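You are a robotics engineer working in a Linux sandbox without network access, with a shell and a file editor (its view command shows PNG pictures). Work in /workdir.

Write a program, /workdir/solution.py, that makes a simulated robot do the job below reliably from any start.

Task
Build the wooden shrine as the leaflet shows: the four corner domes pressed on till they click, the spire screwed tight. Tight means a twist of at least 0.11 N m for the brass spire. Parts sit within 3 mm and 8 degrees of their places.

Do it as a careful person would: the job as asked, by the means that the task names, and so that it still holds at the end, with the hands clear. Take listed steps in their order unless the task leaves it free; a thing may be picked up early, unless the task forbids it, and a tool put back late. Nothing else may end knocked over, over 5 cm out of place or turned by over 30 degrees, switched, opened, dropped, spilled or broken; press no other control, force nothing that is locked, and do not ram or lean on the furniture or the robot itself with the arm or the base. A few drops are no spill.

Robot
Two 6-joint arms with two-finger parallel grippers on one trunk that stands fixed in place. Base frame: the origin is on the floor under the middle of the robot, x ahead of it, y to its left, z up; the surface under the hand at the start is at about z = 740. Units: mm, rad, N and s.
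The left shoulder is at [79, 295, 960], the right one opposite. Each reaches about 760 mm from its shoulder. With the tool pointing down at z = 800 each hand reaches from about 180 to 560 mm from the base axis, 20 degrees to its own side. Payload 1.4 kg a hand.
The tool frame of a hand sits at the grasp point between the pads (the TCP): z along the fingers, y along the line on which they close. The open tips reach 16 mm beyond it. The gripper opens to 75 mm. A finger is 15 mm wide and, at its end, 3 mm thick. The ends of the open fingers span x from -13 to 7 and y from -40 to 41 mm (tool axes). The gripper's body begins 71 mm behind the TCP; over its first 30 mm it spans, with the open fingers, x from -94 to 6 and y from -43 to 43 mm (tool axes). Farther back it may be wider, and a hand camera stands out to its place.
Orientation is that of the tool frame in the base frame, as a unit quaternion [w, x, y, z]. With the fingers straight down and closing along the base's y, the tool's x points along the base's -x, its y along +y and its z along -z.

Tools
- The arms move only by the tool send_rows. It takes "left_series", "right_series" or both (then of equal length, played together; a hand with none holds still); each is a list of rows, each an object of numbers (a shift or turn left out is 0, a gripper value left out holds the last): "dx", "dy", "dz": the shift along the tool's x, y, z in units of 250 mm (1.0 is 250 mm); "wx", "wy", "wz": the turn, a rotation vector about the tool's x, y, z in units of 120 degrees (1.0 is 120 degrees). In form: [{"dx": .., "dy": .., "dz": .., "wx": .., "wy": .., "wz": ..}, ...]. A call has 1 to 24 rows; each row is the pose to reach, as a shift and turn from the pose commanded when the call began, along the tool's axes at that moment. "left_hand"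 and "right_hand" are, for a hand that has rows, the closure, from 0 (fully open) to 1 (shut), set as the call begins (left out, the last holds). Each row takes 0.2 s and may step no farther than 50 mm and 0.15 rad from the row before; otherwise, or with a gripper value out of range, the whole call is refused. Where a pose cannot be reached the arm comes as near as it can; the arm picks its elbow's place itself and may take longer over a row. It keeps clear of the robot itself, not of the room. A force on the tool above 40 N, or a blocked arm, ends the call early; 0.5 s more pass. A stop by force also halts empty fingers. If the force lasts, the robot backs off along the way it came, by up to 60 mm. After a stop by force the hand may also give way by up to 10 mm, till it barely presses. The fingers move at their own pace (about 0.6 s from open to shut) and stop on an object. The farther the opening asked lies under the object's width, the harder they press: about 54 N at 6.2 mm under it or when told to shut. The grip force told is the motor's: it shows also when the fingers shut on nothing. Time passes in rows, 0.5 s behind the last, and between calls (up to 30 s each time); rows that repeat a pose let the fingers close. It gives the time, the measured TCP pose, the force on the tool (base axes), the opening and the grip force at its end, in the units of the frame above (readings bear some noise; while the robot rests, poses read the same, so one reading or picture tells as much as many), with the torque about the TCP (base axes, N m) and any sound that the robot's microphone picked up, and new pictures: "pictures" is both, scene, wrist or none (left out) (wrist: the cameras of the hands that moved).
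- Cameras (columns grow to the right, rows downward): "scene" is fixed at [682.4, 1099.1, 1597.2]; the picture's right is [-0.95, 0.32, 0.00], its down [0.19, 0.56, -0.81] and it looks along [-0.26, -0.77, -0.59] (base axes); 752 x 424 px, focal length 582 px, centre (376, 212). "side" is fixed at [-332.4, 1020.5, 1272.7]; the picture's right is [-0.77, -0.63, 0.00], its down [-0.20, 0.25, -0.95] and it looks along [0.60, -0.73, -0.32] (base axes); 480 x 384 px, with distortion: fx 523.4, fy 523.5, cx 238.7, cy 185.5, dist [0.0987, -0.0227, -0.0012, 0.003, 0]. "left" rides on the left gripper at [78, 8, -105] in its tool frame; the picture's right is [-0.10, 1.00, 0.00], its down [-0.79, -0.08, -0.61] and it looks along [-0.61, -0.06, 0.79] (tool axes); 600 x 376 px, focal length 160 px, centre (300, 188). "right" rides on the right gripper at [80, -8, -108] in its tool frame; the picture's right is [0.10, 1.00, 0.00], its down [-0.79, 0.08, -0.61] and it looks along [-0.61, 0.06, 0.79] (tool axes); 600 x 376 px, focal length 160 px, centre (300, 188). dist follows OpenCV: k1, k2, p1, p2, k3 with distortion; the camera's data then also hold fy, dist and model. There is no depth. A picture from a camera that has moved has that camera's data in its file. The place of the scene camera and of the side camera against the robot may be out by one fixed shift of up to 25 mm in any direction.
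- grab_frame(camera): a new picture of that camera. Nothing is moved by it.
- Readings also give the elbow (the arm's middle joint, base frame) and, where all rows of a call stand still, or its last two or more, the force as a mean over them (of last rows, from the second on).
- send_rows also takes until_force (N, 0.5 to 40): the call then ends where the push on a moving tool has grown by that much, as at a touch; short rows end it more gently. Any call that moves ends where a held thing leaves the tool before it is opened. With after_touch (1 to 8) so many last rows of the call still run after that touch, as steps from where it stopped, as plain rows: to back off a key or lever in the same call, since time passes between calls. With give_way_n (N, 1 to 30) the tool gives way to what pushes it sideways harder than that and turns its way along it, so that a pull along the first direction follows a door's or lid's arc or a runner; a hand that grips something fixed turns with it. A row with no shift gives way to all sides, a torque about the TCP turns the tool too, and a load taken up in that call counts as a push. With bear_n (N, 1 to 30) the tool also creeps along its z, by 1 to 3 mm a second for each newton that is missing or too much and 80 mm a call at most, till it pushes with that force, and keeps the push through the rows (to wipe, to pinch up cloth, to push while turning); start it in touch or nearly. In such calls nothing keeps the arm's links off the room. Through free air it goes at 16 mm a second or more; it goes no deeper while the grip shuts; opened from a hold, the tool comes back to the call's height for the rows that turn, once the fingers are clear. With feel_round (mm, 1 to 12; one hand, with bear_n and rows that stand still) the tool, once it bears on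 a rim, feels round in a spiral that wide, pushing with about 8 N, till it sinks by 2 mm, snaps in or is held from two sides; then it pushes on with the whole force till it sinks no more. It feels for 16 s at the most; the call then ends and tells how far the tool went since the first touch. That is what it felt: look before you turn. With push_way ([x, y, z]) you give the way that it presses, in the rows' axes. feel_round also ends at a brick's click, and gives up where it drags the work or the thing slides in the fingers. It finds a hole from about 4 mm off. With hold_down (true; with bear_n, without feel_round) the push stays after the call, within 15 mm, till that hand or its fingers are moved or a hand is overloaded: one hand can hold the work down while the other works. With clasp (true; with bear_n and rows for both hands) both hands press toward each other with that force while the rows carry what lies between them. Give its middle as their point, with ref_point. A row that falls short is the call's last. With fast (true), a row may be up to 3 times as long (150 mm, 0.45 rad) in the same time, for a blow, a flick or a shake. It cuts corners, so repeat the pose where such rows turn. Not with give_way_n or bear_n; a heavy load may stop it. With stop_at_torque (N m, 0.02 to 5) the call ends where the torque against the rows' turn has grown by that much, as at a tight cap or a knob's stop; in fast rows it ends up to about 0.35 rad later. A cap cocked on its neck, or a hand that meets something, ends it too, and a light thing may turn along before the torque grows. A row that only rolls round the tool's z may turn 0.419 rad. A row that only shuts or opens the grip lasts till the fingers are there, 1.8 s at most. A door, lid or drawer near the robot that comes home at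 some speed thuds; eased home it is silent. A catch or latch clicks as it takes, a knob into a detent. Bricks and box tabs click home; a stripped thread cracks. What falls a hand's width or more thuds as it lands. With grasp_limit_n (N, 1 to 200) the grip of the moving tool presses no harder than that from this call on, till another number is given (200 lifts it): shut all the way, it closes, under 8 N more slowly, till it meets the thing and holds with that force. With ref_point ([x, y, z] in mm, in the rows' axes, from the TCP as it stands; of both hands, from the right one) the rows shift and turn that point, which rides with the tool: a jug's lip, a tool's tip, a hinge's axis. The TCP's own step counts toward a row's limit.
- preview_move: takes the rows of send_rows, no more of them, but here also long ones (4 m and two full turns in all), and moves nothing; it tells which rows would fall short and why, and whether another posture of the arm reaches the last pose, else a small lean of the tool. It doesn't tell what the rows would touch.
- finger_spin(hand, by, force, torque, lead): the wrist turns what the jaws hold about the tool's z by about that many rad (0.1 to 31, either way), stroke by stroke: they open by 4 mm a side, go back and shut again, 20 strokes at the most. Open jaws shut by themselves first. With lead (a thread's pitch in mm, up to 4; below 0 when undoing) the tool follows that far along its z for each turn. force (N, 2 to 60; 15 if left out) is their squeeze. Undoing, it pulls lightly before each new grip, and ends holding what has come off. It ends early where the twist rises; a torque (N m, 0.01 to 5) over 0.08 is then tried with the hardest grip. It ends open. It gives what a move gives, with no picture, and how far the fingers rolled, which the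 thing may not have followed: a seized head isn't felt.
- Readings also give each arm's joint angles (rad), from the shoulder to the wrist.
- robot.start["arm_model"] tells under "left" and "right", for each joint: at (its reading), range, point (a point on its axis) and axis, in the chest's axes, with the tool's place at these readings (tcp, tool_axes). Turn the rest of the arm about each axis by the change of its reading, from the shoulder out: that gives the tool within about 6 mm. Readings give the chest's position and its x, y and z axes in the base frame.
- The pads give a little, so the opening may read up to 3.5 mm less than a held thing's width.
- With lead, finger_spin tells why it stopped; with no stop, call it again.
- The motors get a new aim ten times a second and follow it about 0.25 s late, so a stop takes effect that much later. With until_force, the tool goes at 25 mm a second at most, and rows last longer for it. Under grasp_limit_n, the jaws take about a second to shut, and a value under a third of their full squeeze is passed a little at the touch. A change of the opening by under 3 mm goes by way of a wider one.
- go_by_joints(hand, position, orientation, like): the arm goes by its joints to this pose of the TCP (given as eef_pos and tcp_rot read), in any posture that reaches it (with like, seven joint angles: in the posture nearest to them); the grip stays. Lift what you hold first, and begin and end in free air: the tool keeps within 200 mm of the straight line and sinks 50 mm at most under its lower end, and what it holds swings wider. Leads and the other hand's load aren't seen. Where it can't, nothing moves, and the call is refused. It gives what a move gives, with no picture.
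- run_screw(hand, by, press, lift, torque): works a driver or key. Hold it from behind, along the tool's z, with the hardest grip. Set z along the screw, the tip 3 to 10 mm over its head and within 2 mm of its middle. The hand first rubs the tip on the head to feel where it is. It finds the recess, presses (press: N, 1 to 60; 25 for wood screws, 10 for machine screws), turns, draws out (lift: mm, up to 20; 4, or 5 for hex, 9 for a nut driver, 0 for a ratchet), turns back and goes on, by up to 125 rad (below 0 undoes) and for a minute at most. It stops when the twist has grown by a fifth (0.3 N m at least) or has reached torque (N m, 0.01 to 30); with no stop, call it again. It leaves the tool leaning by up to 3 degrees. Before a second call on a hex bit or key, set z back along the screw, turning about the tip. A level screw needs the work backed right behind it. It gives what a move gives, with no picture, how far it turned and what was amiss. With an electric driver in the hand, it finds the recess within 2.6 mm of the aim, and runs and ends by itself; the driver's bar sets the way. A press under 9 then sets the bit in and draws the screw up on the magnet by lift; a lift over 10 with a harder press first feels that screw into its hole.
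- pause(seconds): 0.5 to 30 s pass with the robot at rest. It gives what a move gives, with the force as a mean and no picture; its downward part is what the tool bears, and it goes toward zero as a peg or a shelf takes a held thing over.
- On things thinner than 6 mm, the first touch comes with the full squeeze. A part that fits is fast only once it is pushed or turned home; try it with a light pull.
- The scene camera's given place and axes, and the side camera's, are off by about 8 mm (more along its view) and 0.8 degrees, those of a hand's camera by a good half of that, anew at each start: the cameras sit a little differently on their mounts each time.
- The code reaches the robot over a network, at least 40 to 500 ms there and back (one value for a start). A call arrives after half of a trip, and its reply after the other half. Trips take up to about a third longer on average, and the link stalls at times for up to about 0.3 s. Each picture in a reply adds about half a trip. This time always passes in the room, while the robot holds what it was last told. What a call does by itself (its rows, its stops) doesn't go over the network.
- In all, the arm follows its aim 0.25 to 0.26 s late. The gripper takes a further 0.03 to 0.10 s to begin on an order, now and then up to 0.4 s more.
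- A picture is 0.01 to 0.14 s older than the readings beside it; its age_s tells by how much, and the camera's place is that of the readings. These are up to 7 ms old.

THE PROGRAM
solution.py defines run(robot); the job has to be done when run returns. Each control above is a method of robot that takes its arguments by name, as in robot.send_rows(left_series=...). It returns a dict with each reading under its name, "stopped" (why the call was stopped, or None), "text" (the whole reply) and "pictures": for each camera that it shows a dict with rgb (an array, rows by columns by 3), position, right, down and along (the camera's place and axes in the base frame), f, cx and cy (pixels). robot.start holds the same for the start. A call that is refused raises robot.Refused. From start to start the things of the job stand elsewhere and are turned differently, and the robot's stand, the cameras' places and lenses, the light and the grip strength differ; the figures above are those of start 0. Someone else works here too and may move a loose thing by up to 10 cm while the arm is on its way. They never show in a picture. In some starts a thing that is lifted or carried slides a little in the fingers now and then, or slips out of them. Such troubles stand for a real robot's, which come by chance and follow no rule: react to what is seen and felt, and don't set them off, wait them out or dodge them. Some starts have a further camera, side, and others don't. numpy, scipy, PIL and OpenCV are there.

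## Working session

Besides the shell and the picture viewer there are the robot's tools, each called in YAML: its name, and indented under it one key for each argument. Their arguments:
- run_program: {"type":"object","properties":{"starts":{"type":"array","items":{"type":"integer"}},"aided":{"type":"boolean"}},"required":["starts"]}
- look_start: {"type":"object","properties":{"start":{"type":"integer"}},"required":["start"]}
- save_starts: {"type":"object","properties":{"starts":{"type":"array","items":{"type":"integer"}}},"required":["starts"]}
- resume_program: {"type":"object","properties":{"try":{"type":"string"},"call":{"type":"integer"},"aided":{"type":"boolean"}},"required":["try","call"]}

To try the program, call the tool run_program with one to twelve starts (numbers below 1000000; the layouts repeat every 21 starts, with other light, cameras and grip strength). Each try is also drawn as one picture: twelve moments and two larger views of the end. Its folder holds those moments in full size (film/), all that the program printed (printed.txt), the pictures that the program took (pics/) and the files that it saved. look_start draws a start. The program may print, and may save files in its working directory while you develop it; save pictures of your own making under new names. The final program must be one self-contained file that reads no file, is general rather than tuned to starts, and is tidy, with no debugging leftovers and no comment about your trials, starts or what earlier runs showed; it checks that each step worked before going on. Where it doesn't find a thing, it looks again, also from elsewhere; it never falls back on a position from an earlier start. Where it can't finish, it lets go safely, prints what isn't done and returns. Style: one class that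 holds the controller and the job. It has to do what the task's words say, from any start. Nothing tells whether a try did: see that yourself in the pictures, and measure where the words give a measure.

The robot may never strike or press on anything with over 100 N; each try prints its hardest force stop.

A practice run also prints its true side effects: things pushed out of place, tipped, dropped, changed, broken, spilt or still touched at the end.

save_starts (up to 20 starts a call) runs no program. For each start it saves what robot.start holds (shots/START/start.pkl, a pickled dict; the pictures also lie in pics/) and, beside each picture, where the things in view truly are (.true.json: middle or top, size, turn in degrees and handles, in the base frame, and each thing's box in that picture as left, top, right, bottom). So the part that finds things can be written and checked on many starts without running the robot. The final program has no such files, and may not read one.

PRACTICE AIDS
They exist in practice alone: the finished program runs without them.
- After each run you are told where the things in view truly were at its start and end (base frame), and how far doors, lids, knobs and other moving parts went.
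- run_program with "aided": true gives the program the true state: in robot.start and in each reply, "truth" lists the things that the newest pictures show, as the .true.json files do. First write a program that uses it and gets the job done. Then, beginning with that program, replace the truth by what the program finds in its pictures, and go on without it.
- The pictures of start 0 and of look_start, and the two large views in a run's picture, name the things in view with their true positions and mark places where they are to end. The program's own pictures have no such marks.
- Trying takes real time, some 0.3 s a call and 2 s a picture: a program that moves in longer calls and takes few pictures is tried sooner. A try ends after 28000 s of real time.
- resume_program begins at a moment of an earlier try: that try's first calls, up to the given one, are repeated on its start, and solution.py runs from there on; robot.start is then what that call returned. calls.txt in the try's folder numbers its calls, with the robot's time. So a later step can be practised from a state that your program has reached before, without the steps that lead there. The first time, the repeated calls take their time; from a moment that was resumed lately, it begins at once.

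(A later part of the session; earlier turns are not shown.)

```bash
cd /workdir/dev/src; cat d_core.py
```

```text
# What the filter holds for an arm: each link's misplacement, the joints' sag and play, and the camera's mount.
LINK_ERRORS, SAG, BACKLASH, PLAY, MOUNT = slice(0, 36), slice(36, 42), slice(42, 48), slice(48, 54), slice(54, 60)
PLAY_SPREAD = np.array([0.12, 0.035, 0.035, 0.05, 0.05, 0.05]) * DEG
ARM_SPREAD = np.concatenate(
    [np.r_[10, 4, 4, DEG, DEG, DEG]]
    + [np.r_[1.2, 1.2, 1.2, (0.25 + axis * offset) * DEG] for axis, offset in zip(AXES[1:], (1, 1, 3, 3, 3))]
    + [np.array([0.01, 0.05, 0.05, 0.5, 0.8, 0.8]) * DEG, np.full(6, 0.08 * DEG), PLAY_SPREAD,
       np.r_[4, 4, 9, np.full(3, 0.45 * DEG)]])
ROW_KEYS, ROW_UNITS = ('dx', 'dy', 'dz', 'wx', 'wy', 'wz'), np.repeat([250, 120 * DEG], 3)
TRAIL = np.array([0.14, 0.3, 0.22, 0.18, 0.24, 0.2]) * DEG
STIFFNESS = np.array([80, 80, 80, 11, 11, 11]) * 1000.0
STRETCHED = -0.82
TUCKED = np.array([0, -0.15, -0.05, -0.15, 0, 0])
STANDOFF = pose(-50 * Z)
JAW_ROOM = 12
ROOF_WEIGHT = 1.5
LOOSE_GRIP = 5
THREAD, PITCH, TIGHT_TWIST, BEARING = 6 * np.pi, 1, 0.2, 8
LEG_COST = 5
PATIENCE = 3


class ShrineBuilder:
    """The controller and the job. A step that goes wrong raises RuntimeError and is taken up again."""

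    def __init__(self, robot):
        self.robot = robot
        self.things = []
        self.views = []
        self.snaps = self.pops = 0
        self.random = np.random.default_rng(0)
        self.arms = [self.new_arm('left', 1, 0), self.new_arm('right', -1, len(ARM_SPREAD))]
        self.plinth, self.board, self.leaflet = (self.new_thing(sort) for sort in (PLINTH, BOARD, LEAFLET))
        self.parts = [self.new_thing(step[0]) for step in STEPS]
        self.roof = next(part for part in self.parts if part.kind is ROOF)
        self.steps = [record(kind=sort, base=self.roof if base is ROOF else self.plinth, goal=goal, depth=depth,
                             part=None, done=False, turned=0) for sort, base, goal, depth, _ in STEPS]
        self.covariance = np.diag(np.r_[ARM_SPREAD, ARM_SPREAD, np.ones(6 * len(self.things))] ** 2)
        self.unknown_height = 190
        self.read(robot.start)
        for arm in self.arms:
            arm.aim = arm.reading
            arm.mount = inverse(arm.reading) @ picture_pose(robot.start['pictures'][arm.name])

    @staticmethod
    def new_arm(name, side, index):
        return record(name=name, side=side, index=index, shoulder=pose((60, 300 * side, 960)), held=None, leg=None,
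                      errors=np.zeros(len(ARM_SPREAD)), settled=np.zeros(6), trim=np.zeros(6), ground=None, engaged=False)

    def new_thing(self, sort):
        thing = record(index=2 * len(ARM_SPREAD) + 6 * len(self.things), kind=sort, parent=None, local=None,
                       failures=0, haunts=[])
        self.things.append(thing)
        return thing

    def other(self, arm):
        return self.arms[arm is self.arms[0]]

    # Where things are.

    def chain(self, arm, angles):
        """The true pose of the tool at these joint readings, and how it hangs on the filter's state."""
        torques = gravity_torques(angles)
        leaning = np.tanh(torques / 0.05)
        angles = angles + arm.errors[SAG] * torques + arm.errors[BACKLASH] * leaning + arm.errors[PLAY]
        errors = arm.errors[LINK_ERRORS].reshape(6, 6)
        frame, links = arm.shoulder, []
        for link, joint in zip(pose(LINKS + errors[:, :3], errors[:, 3:]), pose(spin=AXES * angles[:, None])):
            links.append(adjoint(frame @ link))
            frame = frame @ link @ joint
        joints = np.transpose([link[:, 3:] @ axis for link, axis in zip(links, AXES)])
        slopes = np.zeros((6, len(self.covariance)))
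        slopes[:, arm.index:arm.index + PLAY.stop] = np.hstack(links + [joints * torques, joints * leaning, joints])
        return frame @ FLANGE, slopes

    def tool(self, arm):
        return self.chain(arm, arm.angles)[0]

    def camera(self, arm, angles):
        place, slopes = self.chain(arm, angles)
        place = place @ arm.mount @ pose(*arm.errors[MOUNT].reshape(2, 3))
        slopes[:, arm.index:][:, MOUNT] = adjoint(place)
        return place, slopes

    def locate(self, thing):
        if thing is None:
            return np.eye(4), np.zeros((6, len(self.covariance)))
        if thing in self.arms:
            return self.chain(thing, thing.angles)
        place, slopes = self.locate(thing.parent)
        place = place @ thing.local
        slopes[:, thing.index:thing.index + 6] = adjoint(place)
        return place, slopes

    def place(self, thing):
        return self.locate(thing)[0]

    def middle(self, thing):
        return moved(self.place(thing), thing.kind.shape.middle)

    def known(self):
        return [thing for thing in self.things if thing.local is not None]

    def assume(self, thing, parent, local, spread):
        """Starts the estimate of a thing afresh, as a pose on a hand, on another thing or in the room."""
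        own = slice(thing.index, thing.index + 6)
        thing.parent, thing.local = parent, local
        self.covariance[own] = self.covariance[:, own] = 0
        self.covariance[own, own] = spread

    def doubt(self, thing, spread):
        own = slice(thing.index, thing.index + 6)
        self.covariance[own, own] += spread

    def leeway(self, thing):
        """The ways in which a thing may have moved unseen: by sliding in the fingers, in its socket, or by a nudge."""
        if thing.parent in self.arms:
            rock = 3 if thing.kind.symmetry == ROUND else 0.7
            return spread_about(inverse(thing.local) @ pose(PAD), (4, 0.4, 4), (rock, 6, rock))
        if thing.parent is not None:
            return spread_about(np.eye(4), (0.6, 0.6, 2), 1.2)
        if thing in (self.plinth, self.board, self.roof):
            return level_spread(thing.kind.shape, thing.local, (5, 5, 0.5), (0.4, 0.4, 2.5))
        rise, tilt = (0.7, 1) if self.lies_flat(thing.kind, thing.local) else (2.5, 5)
        return level_spread(thing.kind.shape, thing.local, (3.5, 3.5, rise), (tilt, tilt, 6))

    def settle(self, arm, angles):
        """The joints' play is forgotten as the arm moves."""
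        keep = np.exp(-norm(angles - arm.settled) / np.array([0.03, 0.15, 0.15, 0.15, 0.15, 0.15]))
        own = np.arange(arm.index + PLAY.start, arm.index + PLAY.stop)
        arm.settled = angles
        arm.errors[PLAY] *= keep
        self.covariance[own] *= keep[:, None]
        self.covariance[:, own] *= keep
        self.covariance[own, own] += (1 - keep ** 2) * PLAY_SPREAD ** 2

    def refresh(self, view):
        """Brings a view's camera pose and bodies up to what is known now."""
        self.settle(view.arm, view.angles)
        view.camera = self.camera(view.arm, view.angles)[0]
        view.bodies = {thing.index: (thing.kind.shape, self.place(thing)) for thing in self.known()}
        view.bodies.update({arm.index: (hand, self.chain(arm, angles)[0]) for arm, angles, hand in view.hands})
        return view

    def track(self, view, thing, guess=None, needed=0):
        """Fits a thing in a view and feeds the filter. Gives the fit's score, or None if too little of it shows."""
        self.refresh(view)
        body = thing.kind.shape
        place, slopes = self.locate(thing)
        slopes = adjoint(inverse(place)) @ (slopes - self.camera(view.arm, view.angles)[1])
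        distance = norm(moved(place, body.middle) - view.camera[:3, 3])
        spread = slopes @ self.covariance @ slopes.T + spread_about(pose(body.middle), distance / 900, 0.12)
        start = place if guess is None else guess
        found = fit([view], body, start, spread, thing.index)
        if found.size < 25:
            return None
        if found.score < (0.85 if thing.parent is self.other(view.arm) else 0.6) or found.surprise > 20:
            leeway = self.leeway(thing)
            other = fit([view], body, start, spread + leeway, thing.index)
            if other.size > (200 if body.radius > 100 else 25) and other.score > max(other.needed, found.score + (0.12 if found.surprise < 30 else -0.02)):
                self.doubt(thing, leeway)
                found, spread = other, spread + leeway
        if found.score > max(needed, found.needed):
            change = twist(inverse(place) @ found.place)
            left = inverse(inverse(spread) + found.information) + np.diag(np.repeat([1, 1e-5], 3)) * (0.04 * norm(change)) ** 2
            gain = self.covariance @ slopes.T @ inverse(spread)
            self.covariance -= gain @ (spread - left) @ gain.T
            self.covariance = (self.covariance + self.covariance.T) / 2
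            change = gain @ change
            for arm in self.arms:
                arm.errors += change[arm.index:arm.index + len(ARM_SPREAD)]
            for each in self.known():
                each.local = each.local @ pose(*change[each.index:each.index + 6].reshape(2, 3))
        return found.score

    def follow(self, view, thing):
        """Takes up the new place of a big thing if the view clearly shows that it has been shoved aside."""
        body = thing.kind.shape
        guess = max((sweep([view], body, thing.local @ about(Z, yaw * DEG), 105, thing.index) for yaw in (0, -12, 12)),
                    key=lambda trial: trial[0])[1]
        found = fit([view], body, guess, level_spread(body, guess, (10, 10, 2.5), (1, 1, 6)), thing.index)
        if found.score < 0.68 or found.size < 300 or found.surprise > 30:
            return None
        self.register(thing, found.place)
        return self.track(view, thing)

    # Looking.

    def snap(self, arm):
        """Takes a picture with a hand's camera. A stretched arm is first given time to come to rest."""
        if arm.angles[2] < STRETCHED - 0.04:
            self.send(arm, [arm.aim] * 8)
        picture = self.robot.grab_frame(camera=arm.name)['pictures'][arm.name]
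        self.note_reading(arm, picture_pose(picture) @ inverse(arm.mount))
        hands = [(each, each.angles, solid(body + fingers(each.opening - 2) + fingers(each.opening + 4)))
                 for each, body in ((arm, RAIL), (self.other(arm), RAIL + PALM))]
        view = self.refresh(record(arm=arm, angles=arm.angles, hands=hands, rgb=np.asarray(picture['rgb']),
                                   focal=picture['f'], centre=np.array([picture['cx'], picture['cy']]) - 0.5))
        pixels = np.mgrid[4:view.rgb.shape[1]:12, 4:view.rgb.shape[0]:12].reshape(2, -1).T
        rays, eye = sight_lines(view, pixels), view.camera[:3, 3]
        spots = eye + rays * (eye[2] - TABLE) / np.maximum(-rays[:, 2:], 1e-3)
        bare = np.isinf(cast(view.bodies.values(), eye, rays)[0]) & self.on_table(spots)
        if bare.sum() > 60 or arm.ground is None:
            colours = cv2.blur(view.rgb, (5, 5))[pixels[bare, 1], pixels[bare, 0]] + 1.0
            arm.ground = np.median(colours / colours[:, 1:2], 0)
        view.maps, view.sharpness = colour_maps(view.rgb, arm.ground), sharpness(view.rgb)
        return view

    def look(self, arm, *things):
        """Takes a picture, updates the big things and the given ones, and gives the scores of the latter."""
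        view = self.snap(arm)
        scores = {}
        for thing in (self.plinth, self.board, self.roof, *things):
            if thing.local is not None and thing.index not in scores:
                self.doubt(thing, self.leeway(thing) * (0.07 if thing in things else 0.02) ** 2)
                if thing in things or norm(self.middle(thing) - view.camera[:3, 3]) < 520:
                    score = self.track(view, thing)
                    if thing in (self.plinth, self.roof) and thing.parent is None and (score or 1) < 0.35:
                        score = self.follow(view, thing) or score
                    scores[thing.index] = score
        self.views = self.views[-45:] + [self.refresh(view)]
        return [scores[thing.index] for thing in things]

    def on_table(self, spots, margin=0):
        if self.board.local is None:
            return (np.abs(spots[..., :2] - [500, -50]) < [250, 480]).all(-1)
        spots = moved(inverse(self.board.local), spots)[..., :2]
        return ((spots > TABLE_REACH[0] + margin) & (spots < TABLE_REACH[1] - margin)).all(-1)

    def beyond_board(self, spots):
        return (np.abs(moved(inverse(self.board.local), spots)[..., :2]) - BOARD_HALF).max(-1)

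    # Moving.

    @staticmethod
    def note_reading(arm, reading):
        arm.reading = reading
        arm.angles = joint_angles(inverse(arm.shoulder) @ reading)

    def read(self, reply):
        for arm in self.arms:
            spin = Rotation.from_quat(np.roll(reply[arm.name + '_tcp_rot'], -1)).as_rotvec()
            self.note_reading(arm, pose(reply[arm.name + '_eef_pos'], spin))
            arm.opening = reply[arm.name + '_opening']
            arm.force, arm.torque = np.array(reply[arm.name + '_contact_force']), np.array(reply[arm.name + '_torque'])
        heard = ' '.join(line for line in reply['text'].splitlines() if line.startswith('heard'))
        self.snaps += heard.count('snap')
        self.pops += heard.count('pop')

    def order(self, control, **arguments):
        try:
            reply = control(**arguments)
        except self.robot.Refused as refusal:
            raise RuntimeError(f'a move was refused: {refusal}') from refusal
        self.read(reply)
        return reply

    def reset_aim(self, arm):
        """Makes the present pose the commanded one, from which the next rows count."""
        arm.aim, arm.trim = arm.reading, np.zeros(6)
        self.order(self.robot.go_by_joints, hand=arm.name, position=arm.aim[:3, 3].tolist(),
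                   orientation=np.roll(Rotation.from_matrix(arm.aim[:3, :3]).as_quat(), 1).tolist())

    def send(self, arm, aims, opening=None, **options):
        """Sends the arm through poses given as it reads them. Strides too long for a row are split."""
        if opening is not None:
            options[arm.name + '_hand'] = float(np.clip(1 - opening / 75, 0, 1))
        aims = np.concatenate([between(a, b, 48, 0.145) for a, b in zip([arm.aim, *aims], aims)])
        for start in range(0, len(aims), 24):
            chunk = aims[start:start + 24]
            rows = [dict(zip(ROW_KEYS, (twist(inverse(arm.aim) @ aim) / ROW_UNITS).tolist())) for aim in chunk]
            reply = self.order(self.robot.send_rows, **{arm.name + '_series': rows}, **options)
            arm.aim = arm.reading if reply['stopped'] else chunk[-1]
            if reply['stopped']:
                raise RuntimeError(reply['stopped'])
            if 'hand out of reach' in reply['text']:
                self.reset_aim(arm)
                raise RuntimeError('the arm falls short')

    def grip(self, arm, opening, force=200):
        self.send(arm, [arm.aim] * 2, opening, grasp_limit_n=force)

    def readings_for(self, arm, tool):
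        """The pose that the arm reads when its tool truly is at the given one."""
        reading = arm.shoulder @ link_frames(self.angles_for(arm, tool))[-1]
        for _ in range(3):
            reading = reading @ inverse(self.chain(arm, joint_angles(inverse(arm.shoulder) @ reading))[0]) @ tool
        return reading

    def guide(self, arm, tools, point, force):
        """Leads the tool through true poses while a point on it bears down with a force.

        Each joint's aim runs ahead by its friction, and by what the joint gives under the force.
        """
        angles = joint_angles(inverse(arm.shoulder) @ self.readings_for(arm, tools[-1]) @ inverse(tools[-1]) @ tools)
        frames = link_frames(angles[-1])
        push = Z * (force - ROOF_WEIGHT * (arm.held is self.roof))
        torques = [frame[:3, :3] @ axis @ np.cross(push, moved(frames[-1], point) - frame[:3, 3])
                   for frame, axis in zip(frames, AXES)]
        leads = [np.zeros(6)]
        for stride in np.diff(angles, axis=0, prepend=[arm.angles]):
            leads.append(np.clip(leads[-1] + 1.5 * stride, -TRAIL, TRAIL))
        self.send(arm, arm.shoulder @ link_frames(angles + leads[1:] + arm.trim + torques / STIFFNESS)[-1])
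        return angles[-1] - arm.angles

    def glide(self, arm, tool, point=PAD, force=0, pace=12):
        """Goes straight to a pose by so many mm a row, and gives by how much the joints fall short."""
        return self.guide(arm, between(self.tool(arm), tool, pace, 0.08), point, force)

    def steer(self, arm, tool, point=PAD, within=1.5, tries=3):
        """Goes to a pose through free air, and trims the joints' aims till a point on the tool is where it should be."""
        for _ in range(tries):
            miss = twist(pose(-point) @ inverse(self.tool(arm)) @ tool @ pose(point))
            if norm(tool[:3, :3] @ miss[:3] * [1, 1, 0.6]) < within and norm(miss[3:]) < 0.7 * within * DEG:
                break
            arm.trim = np.clip(arm.trim + 0.6 * self.glide(arm, tool, point), -2 * DEG, 2 * DEG)

    @staticmethod
    def rough_model(arm):
        """The shoulder's true pose and the offsets of the joints, which is all that planning needs."""
        errors = arm.errors[LINK_ERRORS].reshape(6, 6)
        return arm.shoulder @ pose(errors[0, :3], errors[0, 3:]), np.r_[0, (errors[1:, 3:] * AXES[1:]).sum(1)]

    def angles_for(self, arm, tools):
        shoulder, offsets = self.rough_model(arm)
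        return joint_angles(inverse(shoulder) @ tools) - offsets

    def arm_blocks(self, arm, angles, opening):
        """The blocks that the arm and its load fill, for each of some postures."""
        shoulder, offsets = self.rough_model(arm)
        frames = [shoulder @ frame for frame in link_frames(angles + offsets)]
        jaws = corners(fingers(0))
        apart = np.multiply.outer(np.broadcast_to(opening, len(angles)), Y / 2)
        blocks = [moved(frames[2], FOREARM), moved(frames[3], WRIST), moved(frames[6], corners(PALM)),
                  moved(frames[6] @ pose(apart), jaws[:2]), moved(frames[6] @ pose(-apart), jaws[2:])]
        if arm.held:
            blocks.append(moved(frames[6] @ arm.held.local, arm.held.kind.blocks))
        return np.concatenate(blocks, 1)

    def bulk(self, arm):
        """The room that an arm takes up as it stands, with the berth that the robot keeps around its elbow."""
        frames = link_frames(arm.angles)
        return np.concatenate([self.arm_blocks(arm, arm.angles[None], arm.opening)[0]]
                              + [moved(arm.shoulder @ frame, berth) for frame, berth in zip(frames[1:], BERTHS)])

    def obstacles(self, *skipped):
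        blocks = [BENCH] + [moved(self.place(thing), thing.kind.blocks) for thing in self.known()
                            if thing not in skipped and thing.parent not in self.arms]
        blocks += [moved(self.place(parent) @ local, part.kind.blocks) for part in self.parts for parent, local in part.haunts]
        blocks.append(UNSEEN_ROOM if self.leaflet.local is None else moved(self.board.local, ROOM))
        if self.unknown_height:
            blocks.append(corners(box(GROUND, 0, TABLE + self.unknown_height, 400, 900, 600)))
        return np.concatenate(blocks)

    def route(self, arm, goal, opening):
        """Postures that lead to the goal with room to spare, by way of raised or drawn-in ones if need be."""
        blocks = np.concatenate([self.obstacles(), self.bulk(self.other(arm))])
        ends = np.array([arm.angles, goal])
        bodies = self.arm_blocks(arm, ends, opening)
        room = clearance(bodies, blocks, 40)
        checked = {}

        def free(a, b):
            key = a.tobytes() + b.tobytes()
            if key not in checked:
                path = self.arm_blocks(arm, np.linspace(a, b, int(np.abs(b - a).max() / 0.03) + 2), opening)
                away = [norm(path - body).max((1, 2)) for body in bodies]
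                need = np.min([gap - 0.3 * abs(gap) - 1 + 0.12 * way for gap, way in zip(room, away)], 0)
                checked[key] = (clearance(path, blocks, 25) >= np.minimum(need, 22)).all()
            return checked[key]

        def stops(angles, extra):
            tucked = np.r_[angles[0], TUCKED[1:5], angles[5]]
            raised = joint_angles(pose(np.outer([30, 70, 120, 180], Z)) @ link_frames(angles)[-1])
            options = [angles, *raised[joint_room(raised) > 0.05]]
            options += [start + (tucked - start) * share for start in options[::2] for share in (0.2, 0.5, 1, 1.3)]
            options += [angles - lift * np.eye(6)[1] for lift in (0.15, 0.35)]
            return options + list(angles + self.random.normal([0, -0.2, 0, 0, 0, 0], 0.15, (extra, 6)))

        for extra in (0, 40):
            paths = [np.array([ends[0], a, b, ends[1]]) for a, b in product(*[stops(end, extra) for end in ends])]
            for path in sorted(paths, key=lambda path: norm(np.diff(path, axis=0) * [2, 2, 2, 1, 1, 1]).sum()):
                if joint_room(path[1:]).min() > -0.01 and free(*path[:2]) and free(*path[2:]) and free(*path[1:3]):
                    return path
        raise RuntimeError('no free way for the arm')

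    def swing(self, arm, goal, opening=None):
        path = self.route(arm, goal, max(arm.opening, opening or 0))
        if norm(arm.aim[:3, 3] - arm.reading[:3, 3]) < 25:
            path[0] = joint_angles(inverse(arm.shoulder) @ arm.aim)
        fine = np.concatenate([np.linspace(a, b, 200) for a, b in zip(path, path[1:])])
        tools = link_frames(fine)[-1]
        ways = inverse(tools[:-1]) @ tools[1:]
        rows = np.maximum(norm(ways[:, :3, 3]) / 45, Rotation.from_matrix(ways[:, :3, :3]).magnitude() / 0.135)
        rows /= np.minimum(0.3 + 0.6 * np.minimum(np.cumsum(rows), rows.sum() - np.cumsum(rows)), 1)
        clock = np.r_[0, np.cumsum(rows)]
        ticks = np.linspace(0, clock[-1], int(clock[-1]) + 2)[1:]
        angles = np.transpose([np.interp(ticks, clock, joint) for joint in fine.T])
        arm.trim = np.zeros(6)
        self.send(arm, arm.shoulder @ link_frames(angles)[-1], opening)

    def park(self, arm):
        rest = TUCKED + [0.3 * arm.side, 0, 0, 0, 0, 0]
        if norm(arm.angles - rest) > 0.1:
            self.swing(arm, rest)

    def within_reach(self, arm, tool):
        """The pose itself, or else the same with the least lean about the pads that the arm can reach."""
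        pad = moved(tool, PAD)
        axis = unit(np.cross(pad - arm.shoulder[:3, 3], Z))
        tools = pose(pad, np.outer(np.arange(20) * DEG, axis)) @ pose(-pad) @ tool
        return tools[np.minimum(joint_room(self.angles_for(arm, tools)), 0.05).argmax()]

    def roomiest(self, arm, tools, opening, enough):
        """The first of some poses that leaves the arm enough room, or else the one that leaves it most."""
        angles = self.angles_for(arm, tools)
        room = gaps(self.arm_blocks(arm, angles, opening), self.obstacles(), enough)
        return tools[np.where(joint_room(angles) > 0.03, room, -np.inf).argmax()]

    def travel(self, arm, tool, opening=None):
        if not self.other(arm).held:
            self.park(self.other(arm))
        self.swing(arm, joint_angles(inverse(arm.shoulder) @ self.readings_for(arm, self.within_reach(arm, tool))), opening)

    def face(self, point, distance, way, thing=None, only=None, roll=None):
        """Brings a free hand's camera to where it sees a point, as nearly from the given way as it can.

        Next to a busy hand, it shuts its fingers and may look sideways, so as to come nearer.
        """
        busy = [arm for arm in self.arms if arm.held]
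        glances, opening = ((0, -0.8, 0.8, -1.25, 1.25), 4) if busy else ((0,), 75)
        yaws, leans, reaches, glances = np.array(list(product(
            range(-180, 180, 15), range(-10, 80, 10), (1, 1.2, 1.5, 2, 2.5), glances))).T
        turns = pose(point, np.outer(yaws * DEG, Z)) @ about(Y, -leans * DEG) @ DOWN
        bodies = [(each.kind.shape, self.place(each)) for each in self.known() if each is not thing]
        bodies += [(solid(PALM + fingers(arm.opening)), self.tool(arm)) for arm in busy]
        options = []
        for arm in [only] if only else [arm for arm in self.arms if not arm.held]:
            spots = 0.88 * distance * reaches[:, None] * (np.outer(glances, X) - 0.53 * Y + Z)
            tools = turns @ pose(-moved(arm.mount, spots))
            angles, back = self.angles_for(arm, tools), unit((tools @ arm.mount)[:, :3, 3] - point)
            hidden = sum(np.isfinite(cast(bodies, point + shift, back)[0]) for shift in 10 * np.array([X, Y, -X, -Y]))
            costs = 3 * norm(back - unit(np.asarray(way))) + 3 * reaches + 0.7 * hidden + 0.25 * norm(angles - arm.angles)
            costs += 0 if roll is None else 2 * np.abs(angles[:, 5] - roll)
            best = np.argsort(costs)
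            best = best[(joint_room(angles[best]) > 0.1) & (angles[best, 2] > STRETCHED)][:800]
            if len(best):
                body = self.arm_blocks(arm, angles[best], opening)
                clear = clearance(body, self.obstacles(), 30) > 20
                for each in busy:
                    clear &= gaps(body, self.bulk(each), 55) > 50
                options += [(costs[i], arm, tools[i]) for i in best[clear][:9:4]]
        for _, arm, tool in sorted(options, key=lambda option: option[0]):
            with suppress(RuntimeError):
                self.travel(arm, tool, opening)
                return arm
        return None

    def inspect(self, point, distance, way, *things):
        """Looks at a point from another place, if there is one to look from."""
        arm = self.face(point, distance, way, *things[:1])
        return self.look(arm, *things) if arm else [None] * len(things)
```

```bash
cd /workdir/dev/src; cat c_vision.py; cat ../dbg.py
```

```text
# Pictures. A view holds a picture, its colour maps, the camera's pose and the bodies known to be in it.

def picture_pose(picture):
    axes = np.transpose([picture[key] for key in ('right', 'down', 'along')])
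    return pose(picture['position'], Rotation.from_matrix(axes).as_rotvec())


def project(view, spots):
    return spots[..., :2] / np.maximum(spots[..., 2:], 1) * view.focal + view.centre


def sight_lines(view, pixels):
    return unit(np.c_[(pixels - view.centre) / view.focal, np.ones(len(pixels))]) @ view.camera[:3, :3].T


def sample(image, pixels, mode=cv2.INTER_LINEAR):
    return cv2.remap(image, pixels.astype(np.float32), None, mode).astype(np.float32)


def colour_maps(rgb, ground):
    """How much each pixel looks like each material, given the colour of the bare table."""
    logs = np.log(cv2.GaussianBlur(rgb * (ground.mean() / ground).astype(np.float32), (0, 0), 0.7) + 5)
    red, yellow = logs[..., 0] - logs[..., 1], logs[..., 1] - logs[..., 2]
    hue = np.degrees(np.arctan2(yellow, red))
    coloured = np.maximum(ramp(red, 0.06, 0.18), ramp(yellow, 0.18, 0.4))
    cushion = ramp(red, 0.6, 0.9) * ramp(hue, 15, 5)
    maps = {DARK: coloured * ramp(hue, 56, 40) * (1 - cushion), LIGHT: coloured * ramp(hue, 26, 40) * ramp(hue, 74, 64),
            BRASS: coloured * ramp(hue, 58, 68), RED: cushion, PAPER: ramp(yellow, -0.03, -0.12) * (1 - coloured)}
    return {material: (255 * share).astype(np.uint8) for material, share in maps.items()}


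def sharpness(rgb):
    """By how much the picture's strongest edges are steeper than they are after a set blur."""
    grey = rgb.mean(2, dtype=np.float32)
    fine, coarse = (cv2.dilate(np.hypot(*np.gradient(cv2.GaussianBlur(grey, (0, 0), blur))), None) for blur in (0.3, 2))
    return np.median((fine / (coarse + 1e-3))[coarse >= np.percentile(coarse[::3, ::3], 98)])


def outline(view, body, place, skip=None):
    """The edge samples of a body that show in a view, with their outward normals in the picture."""
    edges, relative = body.edges, inverse(view.camera) @ place
    spots = moved(relative, edges.point)
    pixels, sight = project(view, spots), unit(spots) @ relative[:3, :3]
    first, second = (sight * edges.first).sum(1), (sight * edges.second).sum(1)
    crease = (edges.material == LIGHT) & (first < 0) & (second < 0)
    keep = np.where(edges.material == HOLE, first < -0.2, (first * second < 0) | crease) & (spots[:, 2] > 20)
    keep &= (np.abs(pixels - view.centre) < view.centre - 5).all(1)
    spots, pixels, material, crease = spots[keep], pixels[keep], edges.material[keep], crease[keep]
    hole, depth = material == HOLE, norm(spots)
    normals = np.cross(sight[keep], edges.run[keep])
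    normals *= np.sign((normals * (edges.second[keep] + edges.first[keep] * ~hole[:, None])).sum(1))[:, None]
    normals = unit((normals @ relative[:3, :3].T)[:, :2])
    lengths = norm(project(view, spots + edges.run[keep] @ relative[:3, :3].T) - pixels)
    rays = sight_lines(view, np.concatenate([pixels + normals * offset for offset in (0.1, 1.5, -1.5)]))
    own = cast([(body, place)], view.camera[:3, 3], rays)
    other = cast([pair for index, pair in view.bodies.items() if index != skip], view.camera[:3, 3], rays)
    behind = np.where(own[0] < other[0], own[1], other[1]).reshape(3, -1)[1]
    own, other = own[0].reshape(3, -1) - depth, other[0].reshape(3, -1) - depth
    keep = np.where(hole | crease, own[0] > -2, (own[0] > 1) & (own[1] > 0)) & (other.min(0) > -6) & (other[0] > -1)
    alike, mirrors = (behind == material) | crease, (material == BRASS) & np.isin(behind, (DARK, LIGHT, RED))
    weight = np.minimum(lengths, 3) * np.where(alike, 0.3, 1)
    return record(spot=spots[keep], pixel=pixels[keep], normal=normals[keep], material=material[keep], relative=relative,
                  alike=alike[keep], mirrors=mirrors[keep], weight=weight[keep], crease=crease[keep])


def likeness(view, edges, pixels):
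    """For a row of pixels per edge sample, how much they look like that sample's material."""
    result = np.zeros(pixels.shape[:2], np.float32)
    for material in set(edges.material) - {HOLE}:
        result[edges.material == material] = sample(view.maps[material], pixels[edges.material == material]) / 255
    return result


def edge_hits(view, edges, reach):
    """Offsets and strengths of the brightness steps that lie across each edge sample."""
    offsets = np.arange(-np.ceil(reach) - 2.5, np.ceil(reach) + 2.6, 0.5)
    pixels = edges.pixel[:, None] + offsets[:, None] * edges.normal[:, None]
    along, image = edges.normal[:, None, ::-1] * [0.7, -0.7], view.rgb.astype(np.float32)
    profile = sum(sample(image, pixels + side * along, cv2.INTER_CUBIC) for side in (-1, 0, 1)) / 3
    steps, hole = profile[:, 2:] - profile[:, :-2], (edges.material == HOLE)[:, None]
    steps = np.where(hole, np.maximum(steps.sum(2), 0) / 1.7, norm(steps))
    before, peak, after = steps[:, 3:-5], steps[:, 4:-4], steps[:, 5:-3]
    colour = likeness(view, edges, pixels)
    inside, outside = np.maximum(colour[:, :-10], colour[:, 2:-8]), colour[:, 9:-1]
    fitting = np.where(hole, 1, np.where(edges.alike[:, None], inside, ramp(inside - outside * 0.75, 0, 0.5)))
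    fitting = np.maximum(fitting, 0.7 * edges.mirrors[:, None])
    plain = (profile[:, 5:-5].mean(2) * 0.05 + 1.2) * view.sharpness
    strength = np.tanh(peak / plain) ** 2 * fitting * (peak >= before) * (peak > after)
    shift = 0.25 * (before - after) / np.minimum(before - 2 * peak + after, -1e-6)
    return offsets[5:-5] + np.clip(shift, -0.25, 0.25), strength


def fit(views, body, start, spread, skip=None):
    """Moves a body from its expected pose, within a covariance, till its outline meets the pictures' edges.

    The score is the share of the outline that is met, the size its length in pixels; a wider search needs a
    higher score. A seventh unknown takes up the little by which all edges show too far out or in.
    """
    prior = np.eye(7) / 0.25 ** 2
    prior[:6, :6] = inverse(spread)
    state, reach = np.zeros(7), None
    while True:
        place = start @ pose(state[:3], state[3:6])
        seen = [(view, outline(view, body, place, skip)) for view in views]
        seen = [(view, edges) for view, edges in seen if len(edges.weight) > 3]
        if not seen:
            return record(place=start, score=0, size=0, surprise=0)
        rows = []
        for view, edges in seen:
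            push = np.c_[edges.normal, -(edges.normal * edges.spot[:, :2]).sum(1) / edges.spot[:, 2]]
            push = push * view.focal / edges.spot[:, 2:] @ edges.relative[:3, :3]
            rows.append(np.c_[push, np.cross(moved(inverse(edges.relative), edges.spot), push), np.ones(len(push))])
        rows, length = np.concatenate(rows), np.concatenate([edges.weight for _, edges in seen])
        if reach is None:
            reach = searched = np.clip(2.5 * np.sqrt((rows[:, :6] @ spread * rows[:, :6]).sum(1).max()), 2.5, 20)
        offsets, strength = map(np.concatenate, zip(*[edge_hits(view, edges, reach) for view, edges in seen]))
        step, each = np.r_[np.zeros(6), state[6]], np.arange(len(rows))
        state[6] = 0
        for blur in np.geomspace(reach * 0.8, max(reach * 0.2, 0.8), 6):
            match = strength / (1 + ((offsets - (rows @ step)[:, None]) / blur) ** 2) ** 2
            best = match.argmax(1)
            weighted = rows.T * match[each, best] * length / blur ** 2 * 2
            information = weighted @ rows
            step = np.linalg.solve(information + prior, weighted @ offsets[each, best] - prior @ state)
        state += step
        if reach <= 2.5:
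            break
        reach = max(reach / 2.2, 2.5)
    length = length * np.concatenate([1 - 0.9 * edges.crease for _, edges in seen])
    met = (strength * np.exp(-(offsets - (rows @ step)[:, None]) ** 2)).max(1)
    information = information[:6, :6] - np.outer(information[6, :6], information[6, :6]) / (information + prior)[6, 6]
    return record(place=start @ pose(state[:3], state[3:6]), change=state[:6], information=information,
                  score=met @ length / length.sum(), size=length.sum(), surprise=state @ prior @ state,
                  needed=0.4 + 0.25 * ramp(searched, 3, 15))


def sweep(views, body, place, reach, skip=None):
    """Slides a body over a grid and gives the pose at which its outline best parts its colour from the rest."""
    line = np.linspace(-reach, reach, 21)
    shifts = np.array(list(product(line, line, [0])))
    total, size = np.zeros(len(shifts)), 20
    for view in views:
        edges = outline(view, body, place, skip)
        if len(edges.weight):
            pixels = project(view, edges.spot[:, None] + shifts @ view.camera[:3, :3])
            across = (edges.normal * (1 + 0.06 * reach * view.focal / edges.spot[:, 2:]))[:, None]
            weight = edges.weight * (edges.material != HOLE)
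            total += weight @ (likeness(view, edges, pixels - across) - likeness(view, edges, pixels + across))
            size += weight.sum()
    return total.max() / size, pose(shifts[total.argmax()]) @ place


def spread_about(frame, shift, spin):
    """The covariance of a pose that is unsure by so many mm and degrees along the axes of a frame."""
    carry = adjoint(frame) * np.r_[np.broadcast_to(shift, 3), np.broadcast_to(spin, 3) * DEG]
    return carry @ carry.T


def level_spread(body, place, shift, spin):
    """The same about the body's middle, with the room's axes."""
    return spread_about(inverse(place) @ pose(moved(place, body.middle)), shift, spin)


def tumble(views, body, place):
    """Tries a round body's axis in all directions about its bulk, and gives the pose that fits best."""
    centre = body.middle * 0.75
    turns = [about(Z, yaw) @ about(Y, tilt) for tilt in np.arange(15, 150, 30) * DEG
             for yaw in np.linspace(0, 2 * np.pi, int(12 * np.sin(tilt)) + 1)[1:]]
    starts = pose(moved(place, centre)) @ turns @ pose(-centre)
    return max((fit(views, body, start, level_spread(body, start, 2, 9)) for start in starts), key=lambda each: each.score).place


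def open_sight(view, height, skip=None):
    """A mask of the pixels through which a level plane is seen past all known bodies."""
    mask = np.full(view.rgb.shape[:2], 255, np.uint8)
    for index, (body, place) in view.bodies.items():
        relative = inverse(view.camera) @ place
        for hull in body.hulls if index != skip else ():
            spots = moved(relative, hull)
            if spots[:, 2].max() > 20 and moved(place, hull)[:, 2].max() > height:
                ring = cv2.convexHull(np.clip(project(view, spots), -2e4, 2e4).round().astype(np.int32))
                cv2.fillConvexPoly(mask, ring, 0)
    return cv2.erode(mask, np.ones((5, 5), np.uint8))


def stains(views, materials, height, size, area, skip=None):
    """Places on a level plane where most views show a patch of these materials that no known body explains."""
    cell = size / 5
    grid = np.stack(np.meshgrid(*[np.arange(low, high, cell) for low, high in area.T], [height], indexing='ij'), -1)
    colour, weight = 0, 1e-3
    for view in views:
        spots = moved(inverse(view.camera), grid[:, :, 0])
        pixels = project(view, spots)
        share = sample(open_sight(view, height - 12, skip), pixels) / 255 * ramp(norm(spots), 650, 200)
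        colour = colour + share * np.max([sample(view.maps[m], pixels) for m in materials], 0) / 255
        weight = weight + share
    colour = colour / (weight + 0.1)
    response = cv2.GaussianBlur(colour, (0, 0), 1.5) - cv2.GaussianBlur(colour, (0, 0), 6)
    peaks = (response == cv2.dilate(response, np.ones((7, 7), np.uint8))) & (response > 0.12)
    peaks = np.argwhere(peaks[1:-1, 1:-1]) + 1
    return [grid[i, j, 0] for i, j in sorted(peaks, key=lambda peak: -response[tuple(peak)])]
import os;os.environ['OPENBLAS_NUM_THREADS']='1'
import sys,time,pickle,io,traceback
import shrine
from shrine import *
from rec import *
Record=SimpleNamespace
cv2.setNumThreads(1)
np.set_printoptions(precision=1,suppress=True,linewidth=190)
KINDS={k:v for k,v in vars(shrine).items() if isinstance(v,Record) and hasattr(v,'holds')}
KINDS.update({f'T{i}':t for i,t in enumerate(TIERS)})
CONST={**KINDS,**{k+'.s':v.shape for k,v in KINDS.items()}}
IDS={id(v):k for k,v in CONST.items()}
class P(pickle.Pickler):
    def persistent_id(s,o):return IDS.get(id(o))
class U(pickle.Unpickler):
    def persistent_load(s,k):return CONST[k]
def pdesc(T):return f"{T[:3,3]} y{np.degrees(np.arctan2(T[1,0],T[0,0])):.0f} t{np.degrees(np.arccos(np.clip(T[2,2],-1,1))):.1f}"
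def short(a):
    if isinstance(a,Record):
        if hasattr(a,'score'):return f"<{a.score:.2f} {a.size:.0f} {pdesc(a.place) if getattr(a,'place',None) is not None else ''}{' loose'*getattr(a,'loose',0)}>"
        if hasattr(a,'hold'):return f"<{a.arm.name} w{a.width:.0f} c{a.cost:.1f} last={bool(a.step)} {pdesc(a.goal)} lean{np.degrees(np.arccos(-.99999*(a.goal@a.hold)[2,2])):.0f}>"
        if hasattr(a,'way'):return f'{a.arm.name} {pdesc(a.tool)} {a.way} {pdesc(a.place)}'
        if hasattr(a,'sits'):return f'above {a.above:.1f} {a.sits}'
        if hasattr(a,'place'):return pdesc(a.place)
        if hasattr(a,'rgb'):return f"v{a.n}"
        return getattr(a,'name',None) or a.kind.name+str((a.index-120)//6-3 if hasattr(a,'index') else '')
    if isinstance(a,np.ndarray):return pdesc(a) if a.shape==(4,4) else str(a)
    if isinstance(a,(list,tuple)):return '['+' '.join(map(short,a))+']'
    if isinstance(a,float):return f'{a:.2f}'
    return str(a)
class Debug(ShrineBuilder):
    def __init__(s,robot,out='out.txt',save=True):
        s.out=open(out,'w') if isinstance(out,str) else out;s.save=save;s.base=0;s.depth=0;s.notes=[]
        s.vf=open('views.pkl','wb') if save else None
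        with suppress(KeyError):super().__init__(robot)
    def say(s,*a):print(s.robot.n+s.base,*[short(x) for x in a],file=s.out,flush=True)
    def state(s,views=False):
        d={k:v for k,v in vars(s).items() if k not in('robot','out','vf','save','base')}
        if not views:d['views']=[]
        return d
    def checkpoint(s,tag):
        s.say('==',tag,f'cpu {time.process_time():.0f} clock',s.robot.last['clock'])
        if s.save:P(open(f'cp{s.robot.n+s.base}.pkl','wb')).dump(s.state())
    def restore(s,run,n):
        vars(s).update(U(open(f'/workdir/runs/{run}/cp{n}.pkl','rb')).load());s.base=n
        vars(s).setdefault('snaps',getattr(s,'clicks',0));vars(s).setdefault('pops',0)
        for t in s.things:vars(t).setdefault('haunts',[])
        for a in s.arms:vars(a).setdefault('leg',None);vars(a).setdefault('engaged',False)
        for st,S in zip(s.steps,STEPS):vars(st).setdefault('turned',0);st.goal=S[2];st.depth=S[3]
    def snap(s,arm):
        s.flush_view();v=super().snap(arm);v.n=s.robot.n+s.base;s.__class__.cur=v;return v
    cur=None
    def flush_view(s):
        v=s.cur;s.__class__.cur=None
        if v is not None and s.vf:
            cam=s.camera(v.arm,v.angles)[0]
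            P(s.vf).dump(dict(n=v.n,i=v.n-s.base,arm=v.arm.name,camera=cam,tool=s.chain(v.arm,v.angles)[0],hand=v.hands[0][2],hand2=(v.hands[1][2],s.chain(*v.hands[1][:2])[0]),held=next(((a.name,a.held.index) for a in s.arms if a.held),None),ground=v.arm.ground,bodies={t.index:(t.kind.shape,s.place(t)) for t in s.known()}));s.vf.flush()
    def send(s,*a,**k):
        s.flush_view();super().send(*a,**k)
        if hasattr(s,'tq') and len(a)>2:s.tq.append('|')
    def turn_spire(s,*a):
        r=super().turn_spire(*a);s.tq.append('%.0f'%(100*r)+'P'*('pop' in s.robot.last['text']));return r
    def read(s,reply):
        super().read(reply)
        for l in reply['text'].splitlines():
            if l.startswith('heard'):s.say(l)
    def persist(s,task,*a,**k):
        name=task.__name__
        if name in s.stop_at or name=='do_step' and s.steps.index(a[0]) in s.stop_at:s.checkpoint('stop');raise TimeoutError('stop')
        if name in('do_step','slide_plinth','review','reseat'):
            s.robot.limit=min(s.total,s.robot.last['clock']+s.cap+250*(name=='do_step' and a[0].kind in(SPIRE,LAMP)))
            s.checkpoint({'slide_plinth':'surveyed','do_step':'step'}.get(name,name)+(f' {s.steps.index(a[0])} {a[0].kind.name}' if name in('do_step','reseat') else ''))
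        if name=='park':s.robot.limit=s.robot.last['clock']+100
        return super().persist(task,*a,**k)
    stop_at=();cap=260;total=2600
    def track(s,view,thing,*a,**k):
        rel=lambda:inverse(s.camera(view.arm,view.angles)[0])@s.place(thing)@pose(thing.kind.shape.middle)
        s.refresh(view);A=rel();r=super().track(view,thing,*a,**k);d=twist(inverse(A)@rel())
        t=f"{thing.kind.name[:4]}:{r or 0:.2f}/{norm(d[:3]):.1f}/{norm(d[3:])/DEG:.1f}"
        if s.depth:s.notes.append(t)
        else:s.say('track',view,t)
        return r
    def stir(s,arm,tool):
        s.ref=tool;step=arm.leg.step;s.path.clear();s.path.append('%.1f,%.1f,%.1f'%tuple(s.place(arm.held)[:3,3]-(tool@arm.held.local)[:3,3]))
        try:r=super().stir(arm,tool)
        finally:del s.ref
        s.say('stir',step.kind.name,r,*s.path);s.path.clear();return r
    path=[]
    def guide(s,arm,tools,point,force):
        r=super().guide(arm,tools,point,force)
        if hasattr(s,'ref'):s.path.append('~'*(len(tools)==7)+'%.1f,%.1f,%.1f'%tuple(moved(s.tool(arm),point)-moved(s.ref,point)))
        return r
    def screw(s,step):
        s.tq=[]
        try:return super().screw(step)
        finally:s.say('screw',step.turned,*s.tq);del s.tq
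    def misfit(s,*a):
        r=super().misfit(*a)
        if norm(s.place(a[0])[:3,3]-(s.place(a[1].base)@r.goal)[:3,3])<35 and short(r)!=getattr(s,'lm',0):s.lm=short(r);s.say(r)
        return r
    def look(s,arm,*t):
        s.depth=1;s.notes=[]
        try:return super().look(arm,*t)
        finally:s.depth=0;s.say('look',arm.name[0],*s.notes)
def spy(name,args=()):
    def f(s,*a,**k):
        r=getattr(ShrineBuilder,name)(s,*a,**k)
        s.say(name,*[a[i] for i in args if i<len(a)],'->',r);return r
    f.__name__=name
    if hasattr(ShrineBuilder,name):setattr(Debug,name,f)
for n,a in dict(identify=(0,1,2),register=(0,1),plan=(0,),take=(0,),follow=(1,),plan_strokes=(),plan_rake=(0,),choose_site=(),lay_aside=(0,)).items():spy(n,a)
shrine.print=lambda *a:None
def go(robot,resume=None,stop_at=(),cap=260,total=2600,then=None):
    b=Debug(Recorder(robot));b.robot.limit=620;Debug.stop_at=stop_at;Debug.cap=cap;Debug.total=total
    shrine.print=lambda m:b.say('RAISED' if m.startswith('Setback') else 'FAIL' if m.startswith('Not') else 'OK',m.replace('Setback: ',''))
    try:
        if resume:b.restore(*resume);b.robot.limit=1e9;Debug.survey=lambda s:True
        if any(s.done for s in b.steps):Debug.choose_site=lambda s,h:s.plinth.local
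        if then:then(b)
        else:b.build();b.finish()
    except (RuntimeError,TimeoutError) as e:print(e);b.say('FAIL',e)
    except Exception:b.say(traceback.format_exc());print(traceback.format_exc()[-300:])
    b.flush_view();b.checkpoint('end')
    print(sum(s.done for s in b.steps),b.snaps-b.pops,round(time.process_time()))
```

```bash
cd /workdir/dev; cat lg.py sv.py at.py ld.py t1.py; ls ../runs | tail -14
```

```text
"""lg.py RUN a b: compact log"""
import sys,re,glob
r=sys.argv[1];run=r if '_' in r else sorted(glob.glob(f'/workdir/runs/*_start{r}'))[-1].split('/')[-1]
a,b=(int(sys.argv[2]),int(sys.argv[3])) if len(sys.argv)>3 else (0,1e9)
full='f' in sys.argv
out=[]
for l in open(f'/workdir/runs/{run}/out.txt'):
    l=l.rstrip()
    m=re.match(r'(\d+) (\S+)',l)
    if m and not a<=int(m[1])<=b:continue
    if not full:
        if m and m[2] in('take','follow','recover','track') and 'RAISED' not in l or 'do_step -> None' in l:continue
        l=re.sub(r' boar:\S+','',l)
        l=re.sub(r'(\w\w)\w*:0?\.?(\d\d|1\.00)/',r'\1\2/',l).replace('look ','')
    if m and m[2]=='press' and out and ' press ' in out[-1]:out[-1]+=' '+l.split('-> ')[-1];continue
    out.append(l[:200])
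print('\n'.join(out))
"""sv.py RUN n1 n2 ... [s=scale] [c=l,t,r,b] [k=cols] [raw] [on=INDEX r=px]; a-b gives a range"""
from dbg import *
import geo,glob
def rundir(r):
    return r if '_' in r else sorted(glob.glob(f'/workdir/runs/*_start{r}'))[-1].split('/')[-1]
def load_views(run):
    f=open(f'/workdir/runs/{run}/views.pkl','rb');L=load(run);V={}
    try:
        while 1:d=U(f).load();d['pic']=L[d['i']][1]['pictures'][d['arm']];V[d['n']]=d
    except (EOFError,KeyError,IndexError):return V
def mk(d):
    p=d['pic'];return Record(rgb=cv2.imdecode(p['rgb'],1),focal=p['f'],centre=np.array([p['cx'],p['cy']])-.5,camera=d['camera'],bodies={**d['bodies'],-1:(d['hand'],d['tool']),**({-2:d['hand2']} if 'hand2' in d else {})},n=d['n'])
def draw(v,sc=1.2,crop=(0,0,600,280),raw=False):
    l,t,r,b=crop;M=np.array([[sc,0,(.5-l)*sc-.5],[0,sc,(.5-t)*sc-.5]])
    im=cv2.warpAffine((255*(v.rgb/255.)**.75).astype('uint8')[...,::-1],M,(int((r-l)*sc),int((b-t)*sc)),flags=cv2.INTER_CUBIC)
    for i,(body,pl) in v.bodies.items():
        if i>=0 and not raw:
            for u,w in outline(v,body,pl,i).pixel@M[:,:2]+M[:,2]:cv2.circle(im,(int(u*16),int(w*16)),4,(0,255,0),-1,cv2.LINE_AA if sc>2.5 else cv2.LINE_8,4)
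    cv2.putText(im,str(v.n),(3,13),0,.45,(255,0,0),1);return im
def rebuild(run,cp=None,lo=0):
    run=rundir(run);R=Replay(run);b=Debug(R,sys.stdout,False)
    cp=cp or min(int(f.split('cp')[-1][:-4]) for f in glob.glob(f'/workdir/runs/{run}/cp*.pkl'))
    b.restore(run,cp);b.base=0
    for i,(a,r) in enumerate(R.log[:cp+1]):
        if i>lo and r['pictures']:
            R.n=i-1;arm=b.arms['right' in r['pictures']];arm.angles=TUCKED;b.views.append(b.snap(arm))
    return b
if __name__=='__main__':
    V=load_views(rundir(sys.argv[1]));o=dict(a.split('=') for a in sys.argv if '=' in a);ns=[]
    for a in sys.argv[2:]:
        if a[0].isdigit():lo,hi=(a.split('-')*2)[:2];ns+=[n for n in V if int(lo)<=n<=int(hi)]
    out=[];sc=float(o.get('s',1.2))
    for n in ns:
        v=mk(V[n]);c=eval(o.get('c','0,0,600,280'))
        if 'on' in o:
            i=120+6*(3+int(o['on']));R=int(o.get('r',50))
            if i in v.bodies:body,pl=v.bodies[i];u,w=project(v,moved(inverse(v.camera)@pl,body.middle))
            else:u,w=300,130
            c=(u-R,w-R,u+R,w+R)
        out.append(draw(v,sc,c,'raw' in sys.argv))
    geo.sheet(out,int(o.get('k',max(1,min(len(out),1450//out[0].shape[1])))))
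"""at.py RUN x,y,z n1 n2 ... : crops about a point"""
from sv import *
V=load_views(rundir(sys.argv[1]));out=[];o=dict(a.split('=') for a in sys.argv if '=' in a);R=int(o.get('r',35))
for a in sys.argv[2:]:
    if ',' in a:p=np.array(eval(a),float)
    elif a.isdigit():
        v=mk(V[int(a)]);u,w=project(v,moved(inverse(v.camera),p));out.append(draw(v,float(o.get('s',3.4)),(u-R,w-R,u+R,w+R),'raw' in sys.argv))
geo.sheet(out,min(6,len(out)))
from dbg import *
import glob
def ld(r,n=None):
    d=sorted(glob.glob(f'/workdir/runs/*_start{r}'))[-1] if '_' not in str(r) else '/workdir/runs/'+r
    ns=sorted(int(f.split('cp')[-1][:-4]) for f in glob.glob(d+'/cp*.pkl'))
    n=ns[0] if n is None else max(k for k in ns if k<=n)
    s=ShrineBuilder.__new__(ShrineBuilder);vars(s).update(U(open(f'{d}/cp{n}.pkl','rb')).load());return s
from sv import *
b=rebuild('50',None,20)
for p in b.parts:
    if p.kind is DOME:p.local=None
V=[v for v in b.views if v.n<=85];out=[]
for sp in ([268.6,-11.7,740],[248.6,-86.7,740]):
    sp=np.array(sp);vs=b.views_of(sp+20*Z,V)[:4]
    f=b.identify(vs,DOME,sp,12.5,[((4, 4, 1), (0.5, 0.5, 8)), ((4, 4, 5), (9, 9, 8))])
    T=f.place@pose(11*Z)@about(X,np.pi)@pose(-11*Z)
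    g=fit(vs,DOME.shape,T,level_spread(DOME.shape,T,3,9));print(short(g),g.surprise,[round(fit([v],DOME.shape,g.place,level_spread(DOME.shape,T,1.5,.4)).score,2) for v in vs])
    for h in (f,g):
      for v in vs[:2]:
        v.bodies={5:(DOME.shape,h.place)};u,w=project(v,moved(inverse(v.camera),moved(h.place,11*Z)));out.append(draw(v,2.8,(u-30,w-30,u+30,w+30)))
geo.sheet(out,8)
029_start35
030_start35
031_start64
031_start65
031_start66
031_start68
031_start69
031_start71
031_start73
031_start75
031_start78
031_start81
031_start82
031_start83
```

```bash
cd /workdir/dev; grep -n -i "identify.*roof\|register roof" ../runs/031_start*/out.txt | cut -c1-220
```

```text
../runs/031_start64/out.txt:41:53 identify [v47 v44 v51 v42] roof [509.6  98.5 749. ] -> <0.52 2235 [525.4  97.9 748.8] y-180 t0.4>
../runs/031_start64/out.txt:42:53 identify [v51 v34] roof [341.6 238.5 749. ] -> <0.07 836 [348.8 259.  749.2] y60 t0.2>
../runs/031_start64/out.txt:47:53 register roof10 [525.4  97.9 748.8] y-180 t0.4 -> None
../runs/031_start64/out.txt:383:456 register roof10 [516.3  79.3 749. ] y-97 t0.0 -> None
../runs/031_start65/out.txt:41:53 identify [v47 v49 v42 v51] roof [556.3  92.3 749. ] -> <0.65 2062 [569.9  91.5 749.6] y-0 t0.5>
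../runs/031_start65/out.txt:46:53 register roof10 [569.9  91.5 749.6] y-0 t0.5 -> None
../runs/031_start66/out.txt:41:53 identify [v47 v49 v44 v42] roof [511.6  49.6 749. ] -> <0.70 1846 [522.6  48.4 749. ] y0 t0.1>
../runs/031_start66/out.txt:46:53 register roof10 [522.6  48.4 749. ] y0 t0.1 -> None
../runs/031_start68/out.txt:41:53 identify [v47 v49 v44 v51] roof [553.2 200.8 749. ] -> <0.68 2250 [565.8 200.9 749.4] y0 t0.4>
../runs/031_start68/out.txt:46:53 register roof10 [565.8 200.9 749.4] y0 t0.4 -> None
../runs/031_start69/out.txt:41:53 identify [v49 v51 v42 v44] roof [379.1  46.1 749. ] -> <0.66 1885 [384.7  39.1 749.8] y107 t0.8>
../runs/031_start69/out.txt:46:53 register roof10 [384.7  39.1 749.8] y107 t0.8 -> None
../runs/031_start71/out.txt:42:53 identify [v47 v49 v44 v51] roof [508.1  48.  749. ] -> <0.62 2318 [517.3  43.9 749.2] y-0 t0.2>
../runs/031_start71/out.txt:47:53 register roof10 [517.3  43.9 749.2] y-0 t0.2 -> None
../runs/031_start73/out.txt:41:55 identify [v49 v46 v43 v36] roof [468.4 204.5 749. ] -> <0.70 1652 [459.2 210.2 748.8] y81 t0.3>
../runs/031_start73/out.txt:46:55 register roof10 [459.2 210.2 748.8] y81 t0.3 -> None
../runs/031_start75/out.txt:41:53 identify [v47 v49 v44 v51] roof [453.8  45.4 749. ] -> <0.61 2304 [462.9  42.8 748.6] y0 t0.2>
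../runs/031_start75/out.txt:46:53 register roof10 [462.9  42.8 748.6] y0 t0.2 -> None
../runs/031_start78/out.txt:41:53 identify [v47 v49 v44 v51] roof [563.4 197.2 749. ] -> <0.66 2076 [575.  195.3 748.8] y-0 t0.4>
../runs/031_start78/out.txt:46:53 register roof10 [575.  195.3 748.8] y-0 t0.4 -> None
../runs/031_start81/out.txt:42:53 identify [v47 v49 v44 v42] roof [494.1  95.6 749. ] -> <0.62 1881 [503.4  92.7 749.1] y-0 t0.1>
../runs/031_start81/out.txt:47:53 register roof10 [503.4  92.7 749.1] y-0 t0.1 -> None
../runs/031_start82/out.txt:41:53 identify [v47 v49 v51 v43] roof [499.3 249.4 749. ] -> <0.78 1532 [512.4 249.7 748.6] y0 t0.5>
../runs/031_start82/out.txt:46:53 register roof10 [512.4 249.7 748.6] y0 t0.5 -> None
../runs/031_start83/out.txt:41:53 identify [v47 v44 v51 v42] roof [534.3 187.1 749. ] -> <0.62 1860 [524.9 187.6 748.7] y-1 t0.1>
../runs/031_start83/out.txt:46:53 register roof10 [524.9 187.6 748.7] y-1 t0.1 -> None
```

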